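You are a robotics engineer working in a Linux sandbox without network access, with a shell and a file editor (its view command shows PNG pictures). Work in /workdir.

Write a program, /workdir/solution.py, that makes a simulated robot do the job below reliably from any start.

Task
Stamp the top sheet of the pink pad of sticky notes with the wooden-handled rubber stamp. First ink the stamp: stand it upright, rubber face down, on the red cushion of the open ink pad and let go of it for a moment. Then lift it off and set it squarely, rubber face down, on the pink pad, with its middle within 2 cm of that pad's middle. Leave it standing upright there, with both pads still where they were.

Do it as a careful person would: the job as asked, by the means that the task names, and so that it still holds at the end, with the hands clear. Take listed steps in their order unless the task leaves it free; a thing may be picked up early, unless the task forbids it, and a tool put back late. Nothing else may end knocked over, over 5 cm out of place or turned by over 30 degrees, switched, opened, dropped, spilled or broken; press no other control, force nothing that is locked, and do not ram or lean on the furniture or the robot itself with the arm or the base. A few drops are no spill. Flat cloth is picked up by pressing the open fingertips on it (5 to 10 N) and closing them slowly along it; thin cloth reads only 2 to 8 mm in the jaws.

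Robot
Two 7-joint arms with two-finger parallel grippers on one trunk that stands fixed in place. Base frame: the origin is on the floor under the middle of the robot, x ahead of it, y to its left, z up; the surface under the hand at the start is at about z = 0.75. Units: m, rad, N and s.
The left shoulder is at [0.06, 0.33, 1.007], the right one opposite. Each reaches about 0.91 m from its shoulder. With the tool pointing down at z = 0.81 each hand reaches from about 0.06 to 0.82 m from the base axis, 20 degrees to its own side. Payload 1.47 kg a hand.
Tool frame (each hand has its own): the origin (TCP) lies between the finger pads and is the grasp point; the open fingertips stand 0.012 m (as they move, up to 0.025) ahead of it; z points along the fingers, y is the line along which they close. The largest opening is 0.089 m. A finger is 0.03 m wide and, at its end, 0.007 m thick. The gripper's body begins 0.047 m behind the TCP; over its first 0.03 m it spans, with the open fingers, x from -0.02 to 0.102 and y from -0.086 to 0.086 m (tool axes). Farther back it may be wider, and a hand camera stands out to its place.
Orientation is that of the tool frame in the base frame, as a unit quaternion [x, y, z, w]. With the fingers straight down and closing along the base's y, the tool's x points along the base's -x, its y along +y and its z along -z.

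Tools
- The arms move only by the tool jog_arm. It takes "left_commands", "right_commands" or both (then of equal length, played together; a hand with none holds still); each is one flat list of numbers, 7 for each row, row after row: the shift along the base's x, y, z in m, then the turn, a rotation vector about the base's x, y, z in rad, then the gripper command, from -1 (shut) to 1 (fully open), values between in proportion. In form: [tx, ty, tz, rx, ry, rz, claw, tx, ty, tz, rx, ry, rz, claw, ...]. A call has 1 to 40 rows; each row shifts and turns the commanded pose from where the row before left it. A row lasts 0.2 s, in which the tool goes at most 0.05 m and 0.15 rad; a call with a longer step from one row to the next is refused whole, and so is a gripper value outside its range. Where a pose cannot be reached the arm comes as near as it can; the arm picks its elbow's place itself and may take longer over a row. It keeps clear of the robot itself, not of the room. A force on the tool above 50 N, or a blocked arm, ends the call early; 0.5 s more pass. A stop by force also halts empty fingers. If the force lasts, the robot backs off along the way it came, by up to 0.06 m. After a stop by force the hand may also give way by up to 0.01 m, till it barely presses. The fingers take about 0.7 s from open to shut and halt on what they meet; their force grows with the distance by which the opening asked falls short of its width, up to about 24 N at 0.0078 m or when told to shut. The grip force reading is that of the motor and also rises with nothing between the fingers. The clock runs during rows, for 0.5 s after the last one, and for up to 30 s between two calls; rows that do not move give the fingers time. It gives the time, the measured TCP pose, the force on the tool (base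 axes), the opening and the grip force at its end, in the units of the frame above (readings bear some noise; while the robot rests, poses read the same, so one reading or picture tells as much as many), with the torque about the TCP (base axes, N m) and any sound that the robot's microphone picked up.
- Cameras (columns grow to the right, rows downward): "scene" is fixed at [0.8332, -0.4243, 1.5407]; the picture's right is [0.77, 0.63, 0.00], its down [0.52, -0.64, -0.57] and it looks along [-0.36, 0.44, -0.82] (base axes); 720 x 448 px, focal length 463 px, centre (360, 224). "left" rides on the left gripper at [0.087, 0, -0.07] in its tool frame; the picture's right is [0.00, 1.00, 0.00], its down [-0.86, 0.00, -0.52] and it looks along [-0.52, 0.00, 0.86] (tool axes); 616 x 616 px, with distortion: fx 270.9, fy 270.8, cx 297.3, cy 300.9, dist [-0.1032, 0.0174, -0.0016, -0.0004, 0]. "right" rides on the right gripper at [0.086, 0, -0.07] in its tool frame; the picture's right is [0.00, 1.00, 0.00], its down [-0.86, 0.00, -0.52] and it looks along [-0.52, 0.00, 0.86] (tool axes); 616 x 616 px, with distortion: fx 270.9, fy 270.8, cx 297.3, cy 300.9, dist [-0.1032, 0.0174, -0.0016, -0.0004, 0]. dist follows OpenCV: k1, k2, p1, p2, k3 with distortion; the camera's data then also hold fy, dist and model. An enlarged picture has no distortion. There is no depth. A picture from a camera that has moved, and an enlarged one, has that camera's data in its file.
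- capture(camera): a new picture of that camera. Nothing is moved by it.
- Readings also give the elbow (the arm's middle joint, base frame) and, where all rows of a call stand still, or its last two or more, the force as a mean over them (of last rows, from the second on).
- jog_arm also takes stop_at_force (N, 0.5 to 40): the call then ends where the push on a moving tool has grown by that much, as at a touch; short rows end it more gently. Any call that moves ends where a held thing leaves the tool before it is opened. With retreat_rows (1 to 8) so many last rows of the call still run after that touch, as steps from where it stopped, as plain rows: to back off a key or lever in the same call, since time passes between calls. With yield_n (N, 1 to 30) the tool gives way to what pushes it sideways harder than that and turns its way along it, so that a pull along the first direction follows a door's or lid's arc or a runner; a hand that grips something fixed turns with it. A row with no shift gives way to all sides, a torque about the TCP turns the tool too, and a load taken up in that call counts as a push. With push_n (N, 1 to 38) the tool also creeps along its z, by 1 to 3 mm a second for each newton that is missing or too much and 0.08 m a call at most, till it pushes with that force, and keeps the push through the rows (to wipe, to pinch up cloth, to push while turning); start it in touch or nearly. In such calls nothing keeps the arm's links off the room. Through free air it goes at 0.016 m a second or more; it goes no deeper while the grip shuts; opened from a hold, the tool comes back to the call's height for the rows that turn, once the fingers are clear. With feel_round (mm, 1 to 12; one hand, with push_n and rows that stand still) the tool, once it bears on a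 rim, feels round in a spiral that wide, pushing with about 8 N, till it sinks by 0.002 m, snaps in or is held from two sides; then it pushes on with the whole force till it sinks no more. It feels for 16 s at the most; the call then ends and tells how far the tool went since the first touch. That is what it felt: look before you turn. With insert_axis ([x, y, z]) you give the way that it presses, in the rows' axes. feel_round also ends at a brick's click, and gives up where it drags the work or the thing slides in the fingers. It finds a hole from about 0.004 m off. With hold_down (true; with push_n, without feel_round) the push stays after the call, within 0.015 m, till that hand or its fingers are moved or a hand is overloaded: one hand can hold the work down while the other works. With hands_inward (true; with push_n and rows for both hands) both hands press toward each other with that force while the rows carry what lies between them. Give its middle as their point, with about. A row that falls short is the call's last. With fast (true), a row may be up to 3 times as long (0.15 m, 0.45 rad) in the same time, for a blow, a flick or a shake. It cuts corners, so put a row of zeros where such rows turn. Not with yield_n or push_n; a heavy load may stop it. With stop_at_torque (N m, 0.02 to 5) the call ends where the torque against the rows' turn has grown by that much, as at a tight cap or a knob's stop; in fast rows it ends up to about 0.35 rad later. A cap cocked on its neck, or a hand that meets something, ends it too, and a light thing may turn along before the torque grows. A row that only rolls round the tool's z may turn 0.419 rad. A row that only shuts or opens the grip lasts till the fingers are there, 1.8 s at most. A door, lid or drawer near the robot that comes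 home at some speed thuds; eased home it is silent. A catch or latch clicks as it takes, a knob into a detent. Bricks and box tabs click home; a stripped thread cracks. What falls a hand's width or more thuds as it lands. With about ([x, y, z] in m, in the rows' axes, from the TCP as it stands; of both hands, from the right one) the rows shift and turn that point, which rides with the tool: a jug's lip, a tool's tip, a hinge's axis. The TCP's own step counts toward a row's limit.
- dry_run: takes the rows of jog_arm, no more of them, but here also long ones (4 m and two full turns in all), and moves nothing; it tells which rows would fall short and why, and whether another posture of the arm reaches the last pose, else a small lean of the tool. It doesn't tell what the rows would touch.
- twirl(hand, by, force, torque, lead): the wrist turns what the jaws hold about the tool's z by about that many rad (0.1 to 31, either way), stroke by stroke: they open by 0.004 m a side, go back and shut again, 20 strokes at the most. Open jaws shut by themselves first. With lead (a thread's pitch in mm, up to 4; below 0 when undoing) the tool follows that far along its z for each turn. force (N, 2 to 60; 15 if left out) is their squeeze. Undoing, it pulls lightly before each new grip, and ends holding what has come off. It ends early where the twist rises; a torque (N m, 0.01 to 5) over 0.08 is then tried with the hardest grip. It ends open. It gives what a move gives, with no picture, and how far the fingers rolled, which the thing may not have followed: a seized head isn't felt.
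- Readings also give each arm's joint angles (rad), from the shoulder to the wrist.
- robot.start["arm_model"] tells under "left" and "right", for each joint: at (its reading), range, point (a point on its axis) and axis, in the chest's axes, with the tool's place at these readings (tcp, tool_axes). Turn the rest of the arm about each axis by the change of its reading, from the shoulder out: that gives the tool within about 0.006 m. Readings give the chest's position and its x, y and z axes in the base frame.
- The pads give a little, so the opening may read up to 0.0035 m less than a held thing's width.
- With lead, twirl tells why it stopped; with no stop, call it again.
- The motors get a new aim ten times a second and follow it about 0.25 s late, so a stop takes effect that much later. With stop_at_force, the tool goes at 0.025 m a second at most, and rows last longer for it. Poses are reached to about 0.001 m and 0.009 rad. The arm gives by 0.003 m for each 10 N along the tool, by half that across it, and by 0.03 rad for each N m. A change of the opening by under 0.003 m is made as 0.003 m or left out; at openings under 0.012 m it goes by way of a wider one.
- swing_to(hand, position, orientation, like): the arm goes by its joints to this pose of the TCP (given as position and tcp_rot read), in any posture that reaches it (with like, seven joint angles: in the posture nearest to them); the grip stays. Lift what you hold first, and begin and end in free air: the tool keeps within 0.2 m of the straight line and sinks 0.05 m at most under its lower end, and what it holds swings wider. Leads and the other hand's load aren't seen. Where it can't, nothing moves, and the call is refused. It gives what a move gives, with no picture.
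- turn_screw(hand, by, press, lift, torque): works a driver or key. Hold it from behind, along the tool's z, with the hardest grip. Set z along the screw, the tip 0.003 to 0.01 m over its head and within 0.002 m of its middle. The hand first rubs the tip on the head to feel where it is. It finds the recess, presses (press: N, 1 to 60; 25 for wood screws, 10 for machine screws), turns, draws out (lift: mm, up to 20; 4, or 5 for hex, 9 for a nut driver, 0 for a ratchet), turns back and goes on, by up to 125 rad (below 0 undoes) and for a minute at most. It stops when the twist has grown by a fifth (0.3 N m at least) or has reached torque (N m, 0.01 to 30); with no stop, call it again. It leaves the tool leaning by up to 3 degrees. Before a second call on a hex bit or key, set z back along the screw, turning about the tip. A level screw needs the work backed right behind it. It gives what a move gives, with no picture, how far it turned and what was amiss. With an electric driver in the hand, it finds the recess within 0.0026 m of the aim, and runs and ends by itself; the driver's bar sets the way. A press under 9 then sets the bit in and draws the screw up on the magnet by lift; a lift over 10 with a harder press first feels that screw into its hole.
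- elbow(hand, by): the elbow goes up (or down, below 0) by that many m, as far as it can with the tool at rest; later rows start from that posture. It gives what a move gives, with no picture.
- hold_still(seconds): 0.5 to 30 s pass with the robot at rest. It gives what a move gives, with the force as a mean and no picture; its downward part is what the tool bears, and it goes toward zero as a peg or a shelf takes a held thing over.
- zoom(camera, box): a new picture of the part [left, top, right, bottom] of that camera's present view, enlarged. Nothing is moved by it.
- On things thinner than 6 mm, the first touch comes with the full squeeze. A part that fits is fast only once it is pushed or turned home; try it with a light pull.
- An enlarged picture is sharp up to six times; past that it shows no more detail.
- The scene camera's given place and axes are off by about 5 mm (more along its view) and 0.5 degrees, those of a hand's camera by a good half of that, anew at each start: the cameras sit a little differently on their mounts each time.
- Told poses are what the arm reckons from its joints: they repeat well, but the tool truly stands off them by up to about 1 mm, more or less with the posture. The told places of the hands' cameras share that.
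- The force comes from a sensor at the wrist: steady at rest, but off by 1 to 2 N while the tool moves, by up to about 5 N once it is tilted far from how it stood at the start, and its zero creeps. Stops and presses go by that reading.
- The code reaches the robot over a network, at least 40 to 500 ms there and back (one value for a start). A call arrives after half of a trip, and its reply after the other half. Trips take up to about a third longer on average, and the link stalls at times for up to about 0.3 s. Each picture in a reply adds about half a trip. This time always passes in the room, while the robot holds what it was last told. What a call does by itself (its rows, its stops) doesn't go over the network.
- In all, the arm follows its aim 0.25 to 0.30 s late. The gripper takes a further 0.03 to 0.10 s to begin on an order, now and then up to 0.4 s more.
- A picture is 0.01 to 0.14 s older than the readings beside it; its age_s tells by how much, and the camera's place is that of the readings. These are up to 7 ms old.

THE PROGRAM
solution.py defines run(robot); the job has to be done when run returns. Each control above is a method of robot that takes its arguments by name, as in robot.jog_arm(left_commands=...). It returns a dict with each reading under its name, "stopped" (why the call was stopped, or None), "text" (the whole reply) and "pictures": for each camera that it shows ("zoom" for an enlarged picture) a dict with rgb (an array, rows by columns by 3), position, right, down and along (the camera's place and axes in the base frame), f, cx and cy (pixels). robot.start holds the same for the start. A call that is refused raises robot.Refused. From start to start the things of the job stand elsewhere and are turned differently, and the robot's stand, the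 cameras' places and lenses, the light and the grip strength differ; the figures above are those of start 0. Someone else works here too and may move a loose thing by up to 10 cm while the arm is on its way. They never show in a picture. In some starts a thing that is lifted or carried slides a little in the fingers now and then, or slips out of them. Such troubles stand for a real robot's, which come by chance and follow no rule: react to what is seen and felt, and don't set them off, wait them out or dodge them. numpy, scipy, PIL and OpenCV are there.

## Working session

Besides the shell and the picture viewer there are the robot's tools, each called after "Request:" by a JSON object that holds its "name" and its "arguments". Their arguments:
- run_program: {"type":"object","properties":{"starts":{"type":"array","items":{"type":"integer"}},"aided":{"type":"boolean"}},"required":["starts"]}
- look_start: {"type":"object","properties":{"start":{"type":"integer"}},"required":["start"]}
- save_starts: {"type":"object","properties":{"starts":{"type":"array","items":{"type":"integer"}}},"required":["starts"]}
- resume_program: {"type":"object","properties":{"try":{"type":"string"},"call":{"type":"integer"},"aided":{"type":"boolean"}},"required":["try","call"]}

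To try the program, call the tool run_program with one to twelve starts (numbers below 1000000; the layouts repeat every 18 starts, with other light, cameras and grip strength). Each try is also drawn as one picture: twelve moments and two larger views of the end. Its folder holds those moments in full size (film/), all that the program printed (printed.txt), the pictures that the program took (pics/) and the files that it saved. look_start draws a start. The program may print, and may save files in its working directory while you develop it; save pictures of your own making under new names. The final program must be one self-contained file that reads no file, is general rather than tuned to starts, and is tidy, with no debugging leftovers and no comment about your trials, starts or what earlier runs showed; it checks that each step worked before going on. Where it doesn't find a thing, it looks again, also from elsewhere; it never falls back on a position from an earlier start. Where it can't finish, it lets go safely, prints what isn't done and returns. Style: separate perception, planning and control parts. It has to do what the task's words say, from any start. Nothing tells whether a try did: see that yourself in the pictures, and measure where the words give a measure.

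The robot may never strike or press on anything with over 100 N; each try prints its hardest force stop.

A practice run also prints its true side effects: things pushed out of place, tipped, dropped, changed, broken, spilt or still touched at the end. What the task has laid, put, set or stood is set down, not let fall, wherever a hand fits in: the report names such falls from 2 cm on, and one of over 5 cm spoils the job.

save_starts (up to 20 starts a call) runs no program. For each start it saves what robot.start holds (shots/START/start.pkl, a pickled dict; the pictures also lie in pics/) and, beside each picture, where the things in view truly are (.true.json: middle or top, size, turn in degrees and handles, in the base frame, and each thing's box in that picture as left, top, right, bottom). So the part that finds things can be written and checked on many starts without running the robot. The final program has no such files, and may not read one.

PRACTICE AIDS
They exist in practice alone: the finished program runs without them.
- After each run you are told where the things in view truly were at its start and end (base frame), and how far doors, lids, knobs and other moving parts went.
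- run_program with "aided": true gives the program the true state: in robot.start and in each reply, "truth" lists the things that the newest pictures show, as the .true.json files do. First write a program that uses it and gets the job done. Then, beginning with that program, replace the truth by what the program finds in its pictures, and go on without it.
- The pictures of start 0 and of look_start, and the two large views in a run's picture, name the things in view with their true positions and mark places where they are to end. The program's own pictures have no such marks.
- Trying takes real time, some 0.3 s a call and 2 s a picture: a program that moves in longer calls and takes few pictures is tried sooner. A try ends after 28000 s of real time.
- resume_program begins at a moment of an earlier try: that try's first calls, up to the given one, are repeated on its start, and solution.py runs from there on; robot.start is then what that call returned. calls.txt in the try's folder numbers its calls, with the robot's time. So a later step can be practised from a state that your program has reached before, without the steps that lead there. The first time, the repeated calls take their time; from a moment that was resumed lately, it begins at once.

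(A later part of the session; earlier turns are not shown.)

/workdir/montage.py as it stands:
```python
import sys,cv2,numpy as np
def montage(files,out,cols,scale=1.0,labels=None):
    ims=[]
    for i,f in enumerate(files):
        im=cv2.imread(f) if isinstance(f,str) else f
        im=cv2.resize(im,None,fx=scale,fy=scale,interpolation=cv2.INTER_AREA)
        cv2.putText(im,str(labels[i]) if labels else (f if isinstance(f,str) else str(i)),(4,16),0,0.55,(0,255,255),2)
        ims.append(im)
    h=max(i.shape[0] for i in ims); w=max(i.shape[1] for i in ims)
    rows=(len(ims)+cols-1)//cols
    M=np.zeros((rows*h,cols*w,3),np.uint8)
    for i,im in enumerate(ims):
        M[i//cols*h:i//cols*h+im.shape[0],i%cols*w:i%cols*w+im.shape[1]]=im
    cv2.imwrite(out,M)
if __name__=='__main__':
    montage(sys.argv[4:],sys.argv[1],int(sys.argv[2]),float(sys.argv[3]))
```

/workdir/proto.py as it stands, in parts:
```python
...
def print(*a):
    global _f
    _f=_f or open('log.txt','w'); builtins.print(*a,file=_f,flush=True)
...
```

Request:
{"name": "run_program", "arguments": {"starts": [1,2,4,5,6,7,8,9,10,11,12,13], "aided": true}}

```text
start 1: the program ran to its end; ended at 31 s after 34 calls; force stops 0; side effects: none; picture: runs/004_start1/film.png
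truly, at the start (base frame, m): rubber stamp middle [0.517, -0.083, 0.789], turned -85.0 degrees; ink pad top [0.543, 0.13, 0.764], turned 76.0 degrees; sticky notes middle [0.645, -0.119, 0.755], turned -140.0 degrees; ink pad middle [0.508, 0.139, 0.758], turned 76.0 degrees; marker pen middle [0.399, -0.12, 0.759], turned -86.0 degrees; order card middle [0.668, 0.115, 0.75], its own corners [[0.635, 0.181, 0.75], [0.626, 0.054, 0.75], [0.701, 0.049, 0.75], [0.71, 0.176, 0.75]], 100% lying open
truly, at the end (base frame, m): rubber stamp middle [0.645, -0.12, 0.799], turned -140.0 degrees; ink pad top [0.543, 0.13, 0.764], turned 76.0 degrees; sticky notes middle [0.645, -0.119, 0.755], turned -140.0 degrees; order card middle [0.668, 0.115, 0.75], its own corners [[0.635, 0.181, 0.75], [0.626, 0.054, 0.75], [0.701, 0.049, 0.75], [0.71, 0.176, 0.75]], 100% lying open; marker pen middle [0.399, -0.12, 0.759], turned -86.0 degrees; ink pad middle [0.508, 0.139, 0.758], turned 76.0 degrees

start 2: the program ran to its end; ended at 42 s after 34 calls; force stops 0; side effects: none; picture: runs/004_start2/film.png
truly, at the start (base frame, m): rubber stamp middle [0.608, 0.014, 0.789], turned -85.0 degrees; ink pad top [0.486, 0.079, 0.764], turned -164.0 degrees; sticky notes middle [0.595, -0.279, 0.755], turned -23.0 degrees; ink pad middle [0.496, 0.044, 0.758], turned -164.0 degrees; marker pen middle [0.381, -0.12, 0.759], turned -86.0 degrees; order card middle [0.668, 0.115, 0.75], its own corners [[0.635, 0.181, 0.75], [0.626, 0.054, 0.75], [0.701, 0.049, 0.75], [0.71, 0.176, 0.75]], 100% lying open
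truly, at the end (base frame, m): rubber stamp middle [0.595, -0.279, 0.799], turned 157.0 degrees; ink pad top [0.486, 0.079, 0.764], turned -164.0 degrees; sticky notes middle [0.595, -0.279, 0.755], turned -23.0 degrees; marker pen middle [0.381, -0.12, 0.759], turned -86.0 degrees; ink pad middle [0.496, 0.044, 0.758], turned -164.0 degrees; order card middle [0.668, 0.115, 0.75], its own corners [[0.635, 0.181, 0.75], [0.626, 0.054, 0.75], [0.701, 0.049, 0.75], [0.71, 0.176, 0.75]], 100% lying open

start 4: the program ran to its end; ended at 50 s after 48 calls; force stops 0; side effects: none; picture: runs/004_start4/film.png
truly, at the start (base frame, m): rubber stamp middle [0.762, -0.101, 0.789], turned -85.0 degrees; ink pad top [0.559, 0.093, 0.764], turned 124.0 degrees; sticky notes middle [0.573, -0.458, 0.755], turned -46.0 degrees; ink pad middle [0.529, 0.073, 0.758], turned 124.0 degrees; marker pen middle [0.515, -0.25, 0.759], turned -86.0 degrees; order card middle [0.718, 0.115, 0.75], its own corners [[0.685, 0.181, 0.75], [0.676, 0.054, 0.75], [0.751, 0.049, 0.75], [0.76, 0.176, 0.75]], 100% lying open
truly, at the end (base frame, m): rubber stamp middle [0.574, -0.46, 0.799], turned -48.0 degrees; ink pad top [0.559, 0.093, 0.764], turned 123.0 degrees; sticky notes middle [0.573, -0.458, 0.755], turned -46.0 degrees; marker pen middle [0.515, -0.25, 0.759], turned -86.0 degrees; ink pad middle [0.529, 0.073, 0.758], turned 123.0 degrees

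start 5: the program ran to its end; ended at 53 s after 48 calls; force stops 0; side effects: none; picture: runs/004_start5/film.png
truly, at the start (base frame, m): rubber stamp middle [0.558, -0.025, 0.789], turned -85.0 degrees; ink pad top [0.722, -0.057, 0.764], turned -75.0 degrees; sticky notes middle [0.66, -0.431, 0.755], turned 155.0 degrees; marker pen middle [0.515, -0.272, 0.759], turned -86.0 degrees
truly, at the end (base frame, m): rubber stamp middle [0.66, -0.431, 0.799], turned -115.0 degrees; ink pad top [0.722, -0.057, 0.764], turned -75.0 degrees; sticky notes middle [0.66, -0.431, 0.755], turned 155.0 degrees; marker pen middle [0.515, -0.272, 0.759], turned -86.0 degrees; ink pad middle [0.757, -0.047, 0.758], turned -75.0 degrees

start 6: the program crashed; ended at 24 s after 31 calls; force stops 0; side effects: none; picture: runs/004_start6/film.png
truly, at the start (base frame, m): rubber stamp middle [0.626, -0.057, 0.789], turned -85.0 degrees; ink pad top [0.597, 0.079, 0.764], turned 64.0 degrees; sticky notes middle [0.697, -0.415, 0.755], turned 155.0 degrees; ink pad middle [0.564, 0.095, 0.758], turned 64.0 degrees; marker pen middle [0.565, -0.171, 0.759], turned -86.0 degrees; order card middle [0.768, 0.115, 0.75], its own corners [[0.735, 0.181, 0.75], [0.726, 0.054, 0.75], [0.801, 0.049, 0.75], [0.81, 0.176, 0.75]], 100% lying open
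truly, at the end (base frame, m): rubber stamp middle [0.6, 0.044, 0.804], turned -110.0 degrees; ink pad top [0.597, 0.079, 0.764], turned 64.0 degrees; sticky notes middle [0.697, -0.415, 0.755], turned 155.0 degrees; ink pad middle [0.564, 0.095, 0.758], turned 64.0 degrees; order card middle [0.768, 0.115, 0.75], its own corners [[0.735, 0.181, 0.75], [0.726, 0.054, 0.75], [0.801, 0.049, 0.75], [0.81, 0.176, 0.75]], 100% lying open; marker pen middle [0.565, -0.171, 0.759], turned -86.0 degrees
Traceback (most recent call last):
  File "solution.py", line 118, in run
    transfer(robot,R,'cushion') and transfer(robot,R,'sticky notes')
                                    ~~~~~~~~^^^^^^^^^^^^^^^^^^^^^^^^
  File "solution.py", line 90, in transfer
    A,d=plan(arm,name); k=np.array(T['rubber stamp']['handles'][0])
    ^^^
TypeError: cannot unpack non-iterable NoneType object

start 7: the program ran to its end; ended at 36 s after 34 calls; force stops 0; side effects: none; picture: runs/004_start7/film.png
truly, at the start (base frame, m): rubber stamp middle [0.647, 0.09, 0.789], turned -85.0 degrees; ink pad top [0.432, 0.132, 0.764], turned -90.0 degrees; sticky notes middle [0.74, -0.031, 0.755], turned 143.0 degrees; marker pen middle [0.408, -0.12, 0.759], turned -86.0 degrees; ink pad middle [0.468, 0.132, 0.758], turned -90.0 degrees
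truly, at the end (base frame, m): rubber stamp middle [0.741, -0.032, 0.799], turned -127.0 degrees; ink pad top [0.432, 0.132, 0.764], turned -90.0 degrees; sticky notes middle [0.74, -0.031, 0.755], turned 143.0 degrees; order card middle [0.768, 0.115, 0.75], its own corners [[0.735, 0.181, 0.75], [0.726, 0.054, 0.75], [0.801, 0.049, 0.75], [0.81, 0.176, 0.75]], 100% lying open; ink pad middle [0.468, 0.132, 0.758], turned -90.0 degrees; marker pen middle [0.408, -0.12, 0.759], turned -86.0 degrees

start 8: the program ran to its end; ended at 49 s after 34 calls; force stops 0; side effects: none; picture: runs/004_start8/film.png
truly, at the start (base frame, m): rubber stamp middle [0.532, -0.088, 0.789], turned -85.0 degrees; ink pad top [0.544, 0.021, 0.764], turned 75.0 degrees; sticky notes middle [0.773, -0.27, 0.755], turned -141.0 degrees; ink pad middle [0.509, 0.031, 0.758], turned 75.0 degrees; marker pen middle [0.515, -0.275, 0.759], turned -86.0 degrees; order card middle [0.718, 0.065, 0.75], its own corners [[0.685, 0.131, 0.75], [0.676, 0.004, 0.75], [0.751, -0.001, 0.75], [0.76, 0.126, 0.75]], 100% lying open
truly, at the end (base frame, m): rubber stamp middle [0.774, -0.271, 0.799], turned -141.0 degrees; ink pad top [0.544, 0.021, 0.764], turned 75.0 degrees; sticky notes middle [0.773, -0.27, 0.755], turned -141.0 degrees; marker pen middle [0.515, -0.275, 0.759], turned -86.0 degrees; order card middle [0.718, 0.065, 0.75], its own corners [[0.685, 0.131, 0.75], [0.676, 0.004, 0.75], [0.751, -0.001, 0.75], [0.76, 0.126, 0.75]], 100% lying open; ink pad middle [0.509, 0.031, 0.758], turned 75.0 degrees

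start 9: the program ran to its end; ended at 38 s after 34 calls; force stops 0; side effects: none; picture: runs/004_start9/film.png
truly, at the start (base frame, m): rubber stamp middle [0.407, 0.015, 0.789], turned -85.0 degrees; ink pad top [0.609, -0.012, 0.764], turned 51.0 degrees; sticky notes middle [0.59, -0.279, 0.755], turned 130.0 degrees; ink pad middle [0.581, 0.011, 0.758], turned 51.0 degrees; marker pen middle [0.372, -0.12, 0.759], turned -86.0 degrees; order card middle [0.768, 0.115, 0.75], its own corners [[0.735, 0.181, 0.75], [0.726, 0.054, 0.75], [0.801, 0.049, 0.75], [0.81, 0.176, 0.75]], 100% lying open
truly, at the end (base frame, m): rubber stamp middle [0.59, -0.28, 0.799], turned -140.0 degrees; ink pad top [0.609, -0.012, 0.764], turned 51.0 degrees; sticky notes middle [0.59, -0.279, 0.755], turned 130.0 degrees; marker pen middle [0.372, -0.12, 0.759], turned -86.0 degrees; ink pad middle [0.581, 0.011, 0.758], turned 51.0 degrees

start 10: the program ran to its end; ended at 44 s after 34 calls; force stops 0; side effects: none; picture: runs/004_start10/film.png
truly, at the start (base frame, m): rubber stamp middle [0.525, -0.156, 0.789], turned -85.0 degrees; ink pad top [0.752, -0.089, 0.764], turned 152.0 degrees; sticky notes middle [0.732, -0.31, 0.755], turned 176.0 degrees; marker pen middle [0.515, -0.297, 0.759], turned -86.0 degrees; order card middle [0.718, 0.115, 0.75], its own corners [[0.685, 0.181, 0.75], [0.676, 0.054, 0.75], [0.751, 0.049, 0.75], [0.76, 0.176, 0.75]], 100% lying open; ink pad middle [0.735, -0.121, 0.758], turned 152.0 degrees
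truly, at the end (base frame, m): rubber stamp middle [0.733, -0.311, 0.799], turned -94.0 degrees; ink pad top [0.752, -0.089, 0.764], turned 152.0 degrees; sticky notes middle [0.732, -0.31, 0.755], turned 176.0 degrees; ink pad middle [0.735, -0.121, 0.758], turned 152.0 degrees; marker pen middle [0.515, -0.297, 0.759], turned -86.0 degrees; order card middle [0.718, 0.115, 0.75], its own corners [[0.685, 0.181, 0.75], [0.676, 0.054, 0.75], [0.751, 0.049, 0.75], [0.76, 0.176, 0.75]], 100% lying open

start 11: the program crashed; ended at 4 s after 11 calls; force stops 0; side effects: none; picture: runs/004_start11/film.png
truly, at the start (base frame, m): rubber stamp middle [0.62, -0.12, 0.789], turned -85.0 degrees; ink pad top [0.508, 0.199, 0.764], turned -173.0 degrees; sticky notes middle [0.587, -0.221, 0.755], turned 113.0 degrees; ink pad middle [0.513, 0.163, 0.758], turned -173.0 degrees; marker pen middle [0.465, -0.124, 0.759], turned -86.0 degrees; order card middle [0.668, 0.165, 0.75], its own corners [[0.635, 0.231, 0.75], [0.626, 0.104, 0.75], [0.701, 0.099, 0.75], [0.71, 0.226, 0.75]], 100% lying open
truly, at the end (base frame, m): rubber stamp middle [0.62, -0.12, 0.789], turned -85.0 degrees; ink pad top [0.508, 0.199, 0.764], turned -173.0 degrees; sticky notes middle [0.587, -0.221, 0.755], turned 113.0 degrees; marker pen middle [0.465, -0.124, 0.759], turned -86.0 degrees; ink pad middle [0.513, 0.163, 0.758], turned -173.0 degrees
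Traceback (most recent call last):
  File "solution.py", line 118, in run
    transfer(robot,R,'cushion') and transfer(robot,R,'sticky notes')
    ~~~~~~~~^^^^^^^^^^^^^^^^^^^
  File "solution.py", line 90, in transfer
    A,d=plan(arm,name); k=np.array(T['rubber stamp']['handles'][0])
    ^^^
TypeError: cannot unpack non-iterable NoneType object

start 12: the program crashed; ended at 5 s after 11 calls; force stops 0; side effects: none; picture: runs/004_start12/film.png
truly, at the start (base frame, m): rubber stamp middle [0.632, -0.228, 0.789], turned -85.0 degrees; ink pad top [0.553, 0.136, 0.764], turned -57.0 degrees; sticky notes middle [0.677, -0.07, 0.755], turned -99.0 degrees; ink pad middle [0.583, 0.156, 0.758], turned -57.0 degrees; marker pen middle [0.515, -0.192, 0.759], turned -86.0 degrees; order card middle [0.718, 0.165, 0.75], its own corners [[0.685, 0.231, 0.75], [0.676, 0.104, 0.75], [0.751, 0.099, 0.75], [0.76, 0.226, 0.75]], 100% lying open
truly, at the end (base frame, m): rubber stamp middle [0.632, -0.228, 0.789], turned -85.0 degrees; ink pad top [0.553, 0.136, 0.764], turned -57.0 degrees; sticky notes middle [0.677, -0.07, 0.755], turned -99.0 degrees; marker pen middle [0.515, -0.192, 0.759], turned -86.0 degrees; ink pad middle [0.583, 0.156, 0.758], turned -57.0 degrees
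Traceback (most recent call last):
  File "solution.py", line 118, in run
    transfer(robot,R,'cushion') and transfer(robot,R,'sticky notes')
    ~~~~~~~~^^^^^^^^^^^^^^^^^^^
  File "solution.py", line 90, in transfer
    A,d=plan(arm,name); k=np.array(T['rubber stamp']['handles'][0])
    ^^^
TypeError: cannot unpack non-iterable NoneType object

start 13: the program ran to its end; ended at 44 s after 34 calls; force stops 0; side effects: none; picture: runs/004_start13/film.png
truly, at the start (base frame, m): rubber stamp middle [0.513, -0.055, 0.789], turned -85.0 degrees; ink pad top [0.601, 0.059, 0.764], turned 9.0 degrees; sticky notes middle [0.689, -0.281, 0.755], turned 52.0 degrees; ink pad middle [0.595, 0.095, 0.758], turned 9.0 degrees; marker pen middle [0.459, -0.07, 0.759], turned -86.0 degrees; order card middle [0.718, 0.165, 0.75], its own corners [[0.685, 0.231, 0.75], [0.676, 0.104, 0.75], [0.751, 0.099, 0.75], [0.76, 0.226, 0.75]], 100% lying open
truly, at the end (base frame, m): rubber stamp middle [0.689, -0.282, 0.799], turned -38.0 degrees; ink pad top [0.601, 0.059, 0.764], turned 9.0 degrees; sticky notes middle [0.689, -0.281, 0.755], turned 52.0 degrees; marker pen middle [0.459, -0.07, 0.759], turned -86.0 degrees; ink pad middle [0.595, 0.095, 0.758], turned 9.0 degrees
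```

```bash
cd /workdir/runs; for n in 4 6; do echo == $n; sed -e 's/ cush .*//' -e 's/ j \[[^]]*\]//' -e 's/: the force on the tool changed.*//' 004_start$n/log.txt | cut -c1-170 | awk '!/^ plan|dry/ || c++<6'; done; for n in 5; do grep -h -A3 -B3 "LOST" 004_start$n/log.txt | cut -c1-200; done; for n in 11 12; do head -6 004_start$n/log.txt | tail -3| cut -c1-250; done; grep -c dry */log.txt
```

```text
== 4
start stamp [0.762, -0.101, 0.789] -85.0 0 [[0.762, -0.101, 0.811]] rel None
[0.3588 0.2804 1.0599] [-0.0561, 0.3799, 1.277]
 plan [50. 20. 29.] 0.051
   t 6.0 err [ 0.0003  0.0006 -0.0011] 0.006 wind -2.57 open 0.0888 0.1 F [0.1, 0.2, -0.1]
above stamp [0.762, -0.101, 0.789] -85.0 0 [[0.762, -0.101, 0.811]] rel [ 0.017  0.02  -0.074]
   t 7.7 err [ 0.0007 -0.0002  0.0018] 0.007 wind -2.58 open 0.0888 0.0 F [-0.1, 0.0, 0.3]
around stamp [0.762, -0.101, 0.789] -85.0 0 [[0.762, -0.101, 0.811]] rel [-0.001  0.    -0.002]
   grip 0.0307 27.9
   t 10.7 err [-0.001  -0.0004  0.0001] 0.007 wind -2.58 open 0.0307 27.8 F [-0.2, 0.0, -0.3]
lifted stamp [0.762, -0.101, 0.828] -85.0 0 [[0.762, -0.102, 0.85]] rel [ 0.001 -0.001 -0.001]
   STOP stopped in row 8 (right hand): the held thing left the tool; the commanded pose is now the measured one
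   t 13.1 err [ 0.0713 -0.0676  0.0023] 0.181 wind -2.49 open 0.0 22.9 F [0.8, 0.7, 2.2]
hover stamp [0.634, 0.025, 0.789] -82.0 0 [[0.634, 0.025, 0.811]] rel [ 0.004 -0.    -0.042]
LOST
   grip 0.0883 0.2
   t 15.9 err [ 0.0004 -0.0004 -0.0007] 0.0 wind -2.49 open 0.0883 0.1 F [0.0, 0.4, -0.1]
lost stamp [0.645, 0.016, 0.789] -80.0 0 [[0.645, 0.016, 0.811]] rel [ 0.015 -0.009 -0.122]
lost stamp [0.645, 0.016, 0.789] -80.0 0 [[0.645, 0.016, 0.811]] rel [ 0.015 -0.009 -0.122]
 plan [70. 10. 24.] 0.072
   t 17.5 err [-0.0003  0.0004  0.0009] 0.004 wind -2.44 open 0.0883 0.0 F [-0.3, 0.5, 0.1]
above stamp [0.645, 0.016, 0.789] -80.0 0 [[0.645, 0.016, 0.811]] rel [ 0.005  0.013 -0.08 ]
   t 19.4 err [0.0007 0.0002 0.0003] 0.005 wind -2.46 open 0.0883 0.1 F [0.2, 0.2, 0.2]
around stamp [0.645, 0.016, 0.789] -80.0 0 [[0.645, 0.016, 0.811]] rel [-0.001 -0.    -0.   ]
   grip 0.0307 28.0
   t 22.4 err [-0.0005  0.0007  0.0004] 0.004 wind -2.45 open 0.0307 27.0 F [0.1, 0.3, -0.2]
lifted stamp [0.645, 0.017, 0.829] -80.0 1 [[0.645, 0.017, 0.851]] rel [ 0.001  0.    -0.   ]
   t 24.3 err [ 0.     -0.0004 -0.0005] 0.003 wind -2.21 open 0.0307 27.8 F [0.7, 0.2, -0.4]
hover stamp [0.559, 0.093, 0.829] -56.0 1 [[0.559, 0.093, 0.851]] rel [0. 0. 0.]
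   STOP stopped in row 8 (right hand)
   t 26.7 err [0.0006 0.     0.0098] 0.004 wind -2.21 open 0.0307 28.1 F [0.8, 0.3, 0.5]
touch stamp [0.56, 0.093, 0.803] -56.0 1 [[0.56, 0.093, 0.825]] rel [0. 0. 0.]
   t 27.8 err [-0.0004 -0.0002  0.0018] 0.007 wind -2.2 open 0.0307 27.6 F [0.1, 0.7, 2.9]
   grip 0.0888 0.1
   t 31.0 err [-0.0003 -0.0002 -0.    ] 0.004 wind -2.19 open 0.0888 0.1 F [0.0, 0.4, 0.0]
released stamp [0.559, 0.093, 0.803] -56.0 0 [[0.559, 0.093, 0.825]] rel [-0.001  0.014 -0.077]
 plan [90. 10. 10.] 0.089
   t 32.3 err [0.0005 0.0003 0.0001] 0.004 wind -2.26 open 0.0888 0.1 F [0.0, 0.2, 0.0]
above stamp [0.559, 0.093, 0.803] -56.0 0 [[0.559, 0.093, 0.825]] rel [-0.     0.014 -0.079]
   t 34.2 err [-0.0005  0.0002 -0.0006] 0.006 wind -2.27 open 0.0888 0.0 F [-0.4, 0.9, -0.2]
around stamp [0.559, 0.093, 0.803] -56.0 0 [[0.559, 0.093, 0.825]] rel [ 0.001 -0.     0.001]
   grip 0.0307 27.9
   t 37.0 err [ 0.0004 -0.0005  0.0003] 0.005 wind -2.27 open 0.0307 27.9 F [-0.1, 0.4, -0.2]
lifted stamp [0.56, 0.092, 0.83] -56.0 1 [[0.56, 0.092, 0.851]] rel [ 0.001 -0.001 -0.   ]
   t 42.5 err [ 0.0002  0.0021 -0.0005] 0.005 wind -1.16 open 0.0307 27.9 F [0.0, 0.6, -0.5]
hover stamp [0.573, -0.458, 0.829] -47.0 1 [[0.573, -0.458, 0.851]] rel [-0.    -0.002  0.   ]
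   STOP stopped in row 8 (right hand)
   t 45.0 err [-0.0001 -0.0012  0.0099] 0.004 wind -1.14 open 0.0304 28.2 F [0.3, 0.1, 0.9]
touch stamp [0.573, -0.46, 0.799] -48.0 1 [[0.573, -0.46, 0.821]] rel [ 0.    -0.001  0.   ]
   t 46.1 err [ 0.0001 -0.0001  0.0018] 0.004 wind -1.14 open 0.0304 28.0 F [-0.6, 0.7, 4.1]
   grip 0.0888 0.0
   t 50.0 err [ 0.0003  0.0001 -0.0015] 0.005 wind -1.11 open 0.0888 0.0 F [-0.1, -0.1, -0.4]
released stamp [0.574, -0.46, 0.799] -48.0 0 [[0.574, -0.46, 0.821]] rel [-0.001  0.013 -0.077]
end stamp [0.574, -0.46, 0.799] -48.0 0 [[0.574, -0.46, 0.821]] rel [-0.001  0.013 -0.077]
== 6
start stamp [0.626, -0.057, 0.789] -85.0 0 [[0.626, -0.057, 0.811]] rel None
[0.3594 0.28   1.0596] [-0.0561, 0.3769, 1.2771]
 plan [  0.  10. -31.] 0.058
   t 5.7 err [-0.0003  0.0003 -0.0006] 0.003 wind 2.68 open 0.089 0.0 F [-0.2, 0.4, 0.2]
above stamp [0.626, -0.057, 0.789] -85.0 0 [[0.626, -0.057, 0.811]] rel [ 0.014 -0.    -0.078]
   t 7.6 err [0.0006 0.     0.    ] 0.003 wind 2.69 open 0.089 0.1 F [-0.2, 0.2, 0.1]
around stamp [0.626, -0.057, 0.789] -85.0 0 [[0.626, -0.057, 0.811]] rel [-0.001  0.     0.   ]
   grip 0.0307 23.8
   t 10.7 err [-0.0006  0.      0.0001] 0.002 wind 2.69 open 0.0307 24.3 F [-0.4, 0.1, -0.5]
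lifted stamp [0.625, -0.056, 0.829] -85.0 0 [[0.625, -0.056, 0.851]] rel [-0.     0.001 -0.   ]
   t 13.1 err [ 0.0078 -0.0318  0.0003] 0.126 wind 2.12 open 0.0304 24.2 F [-0.3, -0.1, -0.4]
hover stamp [0.604, 0.048, 0.829] -109.0 1 [[0.604, 0.048, 0.851]] rel [-0.001  0.001 -0.   ]
   t 14.4 err [ 0.007  -0.0307  0.0003] 0.117 wind 2.11 open 0.0304 24.5 F [0.4, -0.2, -0.3]
hover stamp [0.604, 0.048, 0.829] -109.0 0 [[0.604, 0.048, 0.85]] rel [ 0.    -0.    -0.001]
   t 15.8 err [ 0.0072 -0.031   0.0003] 0.12 wind 2.11 open 0.0304 23.9 F [0.3, -0.1, -0.3]
hover stamp [0.604, 0.048, 0.829] -109.0 0 [[0.604, 0.048, 0.851]] rel [-0.  0. -0.]
   t 17.1 err [ 0.0073 -0.031   0.035 ] 0.112 wind 2.1 open 0.0304 23.7 F [0.3, 0.2, -0.3]
touch stamp [0.604, 0.048, 0.827] -109.0 0 [[0.604, 0.048, 0.849]] rel [-0.     0.    -0.001]
   t 18.5 err [ 0.0001 -0.001   0.0017] 0.085 wind 2.08 open 0.0304 23.8 F [0.1, 0.0, -0.4]
   grip 0.089 0.0
   t 20.8 err [ 0.0118 -0.0071 -0.0708] 0.077 wind 2.07 open 0.089 0.1 F [-0.3, 0.0, 0.5]
released stamp [0.6, 0.044, 0.804] -110.0 2 [[0.601, 0.045, 0.826]] rel [-0.003 -0.002 -0.032]
 plan [330.  10.  -5.] 0.075
   dry right hand would fall short: row 1 (row 1: joint 1 at its end (1 is at the shoulder); short by 0.037 m and 0.035 rad; another posture of the arm reaches the last p
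 plan [330.   5.  -5.] 0.066
   dry right hand would fall short: row 1, 3 (row 1: joint 1 at its end (1 is at the shoulder); short by 0.04 m and 0.087 rad; another posture of the arm reaches the last
 plan [320.  15.  -5.] 0.073
   STOP stopped in row 11 (right hand): the held thing left the tool; the commanded pose is now the measured one
   t 31.4 err [ 0.022   0.1343 -0.0003] 0.253 j [-0.443, 0.559, 0.524, 1.791, -0.195, 0.642, 2.669] wind -2.59 open 0.0 19.6 F [-0.1, 0.0, 0.2]
hover stamp [0.696, -0.242, 0.789] -104.0 0 [[0.696, -0.242, 0.811]] rel [ 0.014  0.055 -0.04 ] cush [0.722, -0.057, 0.764] -75.0 notes [0.66, -0.431, 0.755] 155.0
LOST
   grip 0.0887 0.0
   t 34.7 err [0.0002 0.0002 0.0003] 0.003 j [-0.456, 0.442, 0.55, 1.709, -0.117, 0.826, 2.635] wind -2.6 open 0.0887 0.1 F [0.1, -0.2, 0.1]
lost stamp [0.696, -0.242, 0.789] -104.0 0 [[0.696, -0.242, 0.811]] rel [ 0.014  0.054 -0.12 ] cush [0.722, -0.057, 0.764] -75.0 notes [0.66, -0.431, 0.755] 155.0
   dry right hand would fall short: row 9, 10, 11, 12 (row 9: joint 1 at its end (1 is at the shoulder); short by 0.03 m and 0.14 rad; another posture of the arm reaches the last pose)
 plan [190.  10. -88.] 0.051
   dry right hand would fall short: row 12, 13, 14, 15 (row 12: joint 1 at its end (1 is at the shoulder); short by 0.028 m and 0.122 rad; another posture of the arm reaches the last pose)
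   dry right hand would fall short: row 7, 8, 9 (row 7: joint 1 at its end (1 is at the shoulder); short by 0.045 m and 0.052 rad; another posture of the arm reaches the last pose)
 plan [300.  10.  28.] 0.049
   dry right hand would fall short: row 8, 9, 10 (row 8: joint 1 at its end (1 is at the shoulder); short by 0.085 m and 0.105 rad; another posture of the arm reaches the last pose)
004_start1/log.txt:0
004_start10/log.txt:0
004_start11/log.txt:10
004_start12/log.txt:10
004_start13/log.txt:0
004_start2/log.txt:0
004_start4/log.txt:0
004_start5/log.txt:0
004_start6/log.txt:10
004_start7/log.txt:0
004_start8/log.txt:0
004_start9/log.txt:0
```

```bash
cd /workdir; cat > geo.py <<'E'
import numpy as np, cv2, json
from scipy.spatial.transform import Rotation as Rot
def project(cam,P):
    d=np.asarray(P)-cam['position']; z=d@cam['along']; x=d@cam['right']/z; y=d@cam['down']/z
    if cam.get('dist') is not None:
        k1,k2,p1,p2,k3=cam['dist']; r=x*x+y*y; g=1+k1*r+k2*r*r
        x,y=x*g+2*p1*x*y+p2*(r+2*x*x), y*g+p1*(r+2*y*y)+2*p2*x*y
    return np.stack([cam['cx']+cam['f']*x,cam['cy']+cam.get('fy',cam['f'])*y],-1)
def load(f):
    c={k:(np.array(v) if isinstance(v,list) else v) for k,v in json.load(open(f[:-4]+'.json')).items()}
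    c['rgb']=cv2.imread(f)[...,::-1].copy(); return c
E
cat > shape.py <<'E'
from geo import *
from montage import montage
p='runs/002_start0/pics/'
def lathe(prof,n=32):
    t=np.linspace(0,2*np.pi,n,endpoint=False)
    return np.array([[r*np.cos(a),r*np.sin(a),z] for z,r in prof for a in t])
def box(l,w,z0,z1): return np.array([[x*l/2,y*w/2,z] for x in(-1,1) for y in(-1,1) for z in(z0,z1)])
ball=[(0.061+0.016*np.sin(a),0.016*np.cos(a)) for a in np.radians([-15,0,15,30,45,60,75])]+[(0.078,0.001)]
pieces=[box(.062,.032,.004,.018),box(.058,.028,0,.004),lathe([(0.018,.008),(0.036,.007)]),lathe([(0.036,.007),(0.05,.0135)]+ball),np.array([[x,-.016,z] for x in(-.025,.025) for z in(.006,.016)])]
ims=[]
for f,off in (('001_zoom',[0,0,0]),('008_zoom',[0,0,0]),('013_zoom',[0,0,0])):
    c=load(p+f+'.png'); im=cv2.resize(np.clip(c['rgb'][...,::-1]*1.4,0,255).astype(np.uint8),None,fx=2,fy=2,interpolation=cv2.INTER_CUBIC)
    R=Rot.from_euler('z',-85,degrees=True); t=np.array([.581,-.066,.75])+off
    allp=[]
    for q in pieces:
        uv=project(c,R.apply(q)+t)*2; allp.append(uv)
        cv2.polylines(im,[cv2.convexHull(np.round(uv).astype(np.int32))],True,(0,255,0),1)
    a=np.vstack(allp); x0,y0=np.maximum(a.min(0)-60,0).astype(int); x1,y1=(a.max(0)+60).astype(int)
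    ims.append(im[y0:y1,x0:x1])
montage(ims,'pics/m.png',3,0.8)
E
python3 shape.py
```

```text
(no output)
```

View /workdir/pics/m.png

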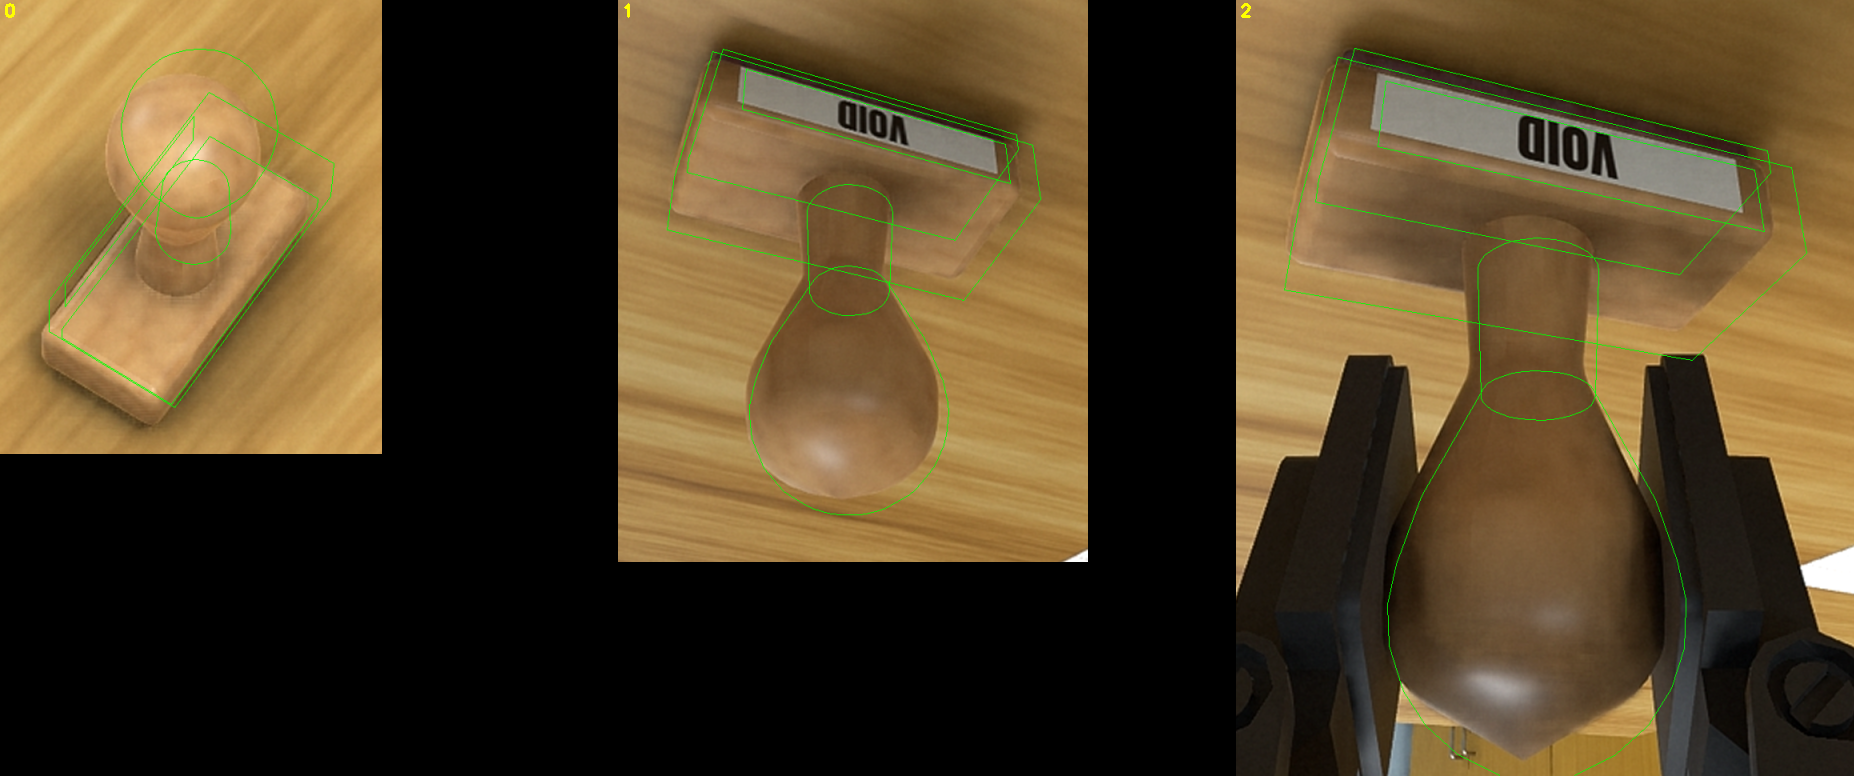

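```bash
cd /workdir; cat > data.py <<'E'
import pickle,glob,numpy as np
from scipy.spatial.transform import Rotation as Rot
def logs(pat='runs/00[34]_*/log.pkl'):
    for f in sorted(glob.glob(pat)):
        for i,e in enumerate(pickle.load(open(f,'rb'))):
            e['name']=f.split('/')[1]+':%d:'%i+e['tag']; yield e
def stamp_pose(t):
    c=np.array(t['centre']); return c-[0,0,.039],Rot.from_euler('z',t['yaw'],degrees=True)
E
cat > col4.py <<'E'
from geo import *; from data import *
from montage import montage
def lathe(prof,n=32):
    t=np.linspace(0,2*np.pi,n,endpoint=False)
    return np.array([[r*np.cos(a),r*np.sin(a),z] for z,r in prof for a in t])
def box(l,w,z0,z1): return np.array([[x*l/2,y*w/2,z] for x in(-1,1) for y in(-1,1) for z in(z0,z1)])
pieces=[box(.060,.030,.0155,.016),lathe([(0.018,.008),(0.034,.007)]),lathe([(0.034,.007),(0.05,.0135),(.06,.0155),(.069,.012),(.076,.001)])]
I=[];O=[];crops=[]
for e in logs():
    c=e['cam']; p,R=stamp_pose(e['truth']['rubber stamp'])
    im=cv2.GaussianBlur(c['rgb'].astype(np.float32),(0,0),0.8)
    r,g,b=im[...,0],im[...,1],im[...,2]
    hue=np.degrees(np.arctan2(np.sqrt(3)*(g-b),2*r-g-b)); sat=(im.max(2)-im.min(2))/(im.max(2)+1)
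    woody=(hue>25)&(hue<46)&(sat>.25)&(sat<.62)&(r>50)
    h0=np.median(hue[woody])
    M=np.zeros(hue.shape,np.uint8)
    for q in pieces: cv2.fillConvexPoly(M,cv2.convexHull(np.round(project(c,R.apply(q)+p)).astype(np.int32)),1)
    if M.sum()<200: continue
    k=max(2,int(np.sqrt(M.sum())*.09)); K=lambda k:np.ones((2*k+1,2*k+1))
    ins=(cv2.erode(M,K(k))>0)&(r>45); ring=(cv2.dilate(M,K(6*k))>0)&(cv2.dilate(M,K(3*k))==0)&woody
    if ins.sum()<20 or ring.sum()<50: continue
    lum=np.log(g+2); 
    F=np.stack([h0-hue,sat-np.median(sat[ring]),lum-np.median(lum[ring]),sat],-1)
    I.append((e['tag'],F[ins][::max(1,ins.sum()//200)])); O.append((e['tag'],F[ring][::max(1,ring.sum()//400)]))
    if e['tag'] in('above','hover','released','lifted'):
        ys,xs=np.nonzero(M); y,x=int(ys.mean()),int(xs.mean()); sl=np.s_[max(0,y-110):y+110,max(0,x-110):x+110]
        v=cv2.applyColorMap(np.clip(80+(h0-hue)*14,0,255).astype(np.uint8),cv2.COLORMAP_JET); v[(sat<.15)|(r<25)]=0
        crops.append(np.hstack([np.clip(c['rgb'][sl][...,::-1]*1.3,0,255).astype(np.uint8),v[sl]]))
for tag in ('start','above','around','hover','released'):
    i=np.vstack([f for t,f in I if t==tag]); o=np.vstack([f for t,f in O if t==tag])
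    print(tag,'in hue',np.percentile(i[:,0],[2,10,50,90,98]).round(1),'sat',np.percentile(i[:,3],[2,10,50,90,98]).round(2),'out hue',np.percentile(o[:,0],[2,10,50,90,98]).round(1))
    i=i[(i[:,0]>-3)&(i[:,0]<15)][:,:3]; o=o[np.abs(o[:,2])<.4][:,:3]
    C=np.cov(i.T)+np.cov(o.T); d=np.median(i,0)-np.median(o,0); w=np.linalg.solve(C,d); print('   lda',(w/w[0]).round(1),np.sqrt(d@w).round(2),(d[0]/np.sqrt(C[0,0])).round(2))
montage(crops[3::6][:16],'pics/m.png',4,1.0)
E
python3 col4.py
```

```text
start in hue [0.2 3.7 5.4 6.8 7.9] sat [0.37 0.43 0.53 0.63 0.71] out hue [-3.3 -1.9  0.1  1.9  3.4]
   lda [  1.  -14.5  -2.9] 2.68 2.44
above in hue [ 3.   3.8  5.3  7.9 13.7] sat [0.35 0.4  0.54 0.62 0.69] out hue [-4.4 -2.4 -0.3  2.1  3.7]
   lda [ 1.  -4.6 -2.9] 2.24 2.17
around in hue [ 2.4  3.5  5.3  8.  13.8] sat [0.32 0.45 0.58 0.66 0.82] out hue [-4.  -2.6 -0.3  2.   4.4]
   lda [ 1.  -5.9 -7.3] 2.5 2.14
hover in hue [ 2.3  3.4  5.3  8.3 13. ] sat [0.3  0.45 0.59 0.7  0.81] out hue [-4.7 -2.9 -0.5  2.   4.3]
   lda [  1.  -14.3 -13.7] 2.59 1.99
released in hue [ 3.2  4.1  6.  10.8 17.5] sat [0.34 0.39 0.54 0.64 0.7 ] out hue [-4.4 -2.7 -0.3  2.1  4.3]
   lda [  1.  -11.6  -4. ] 2.16 2.04
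```

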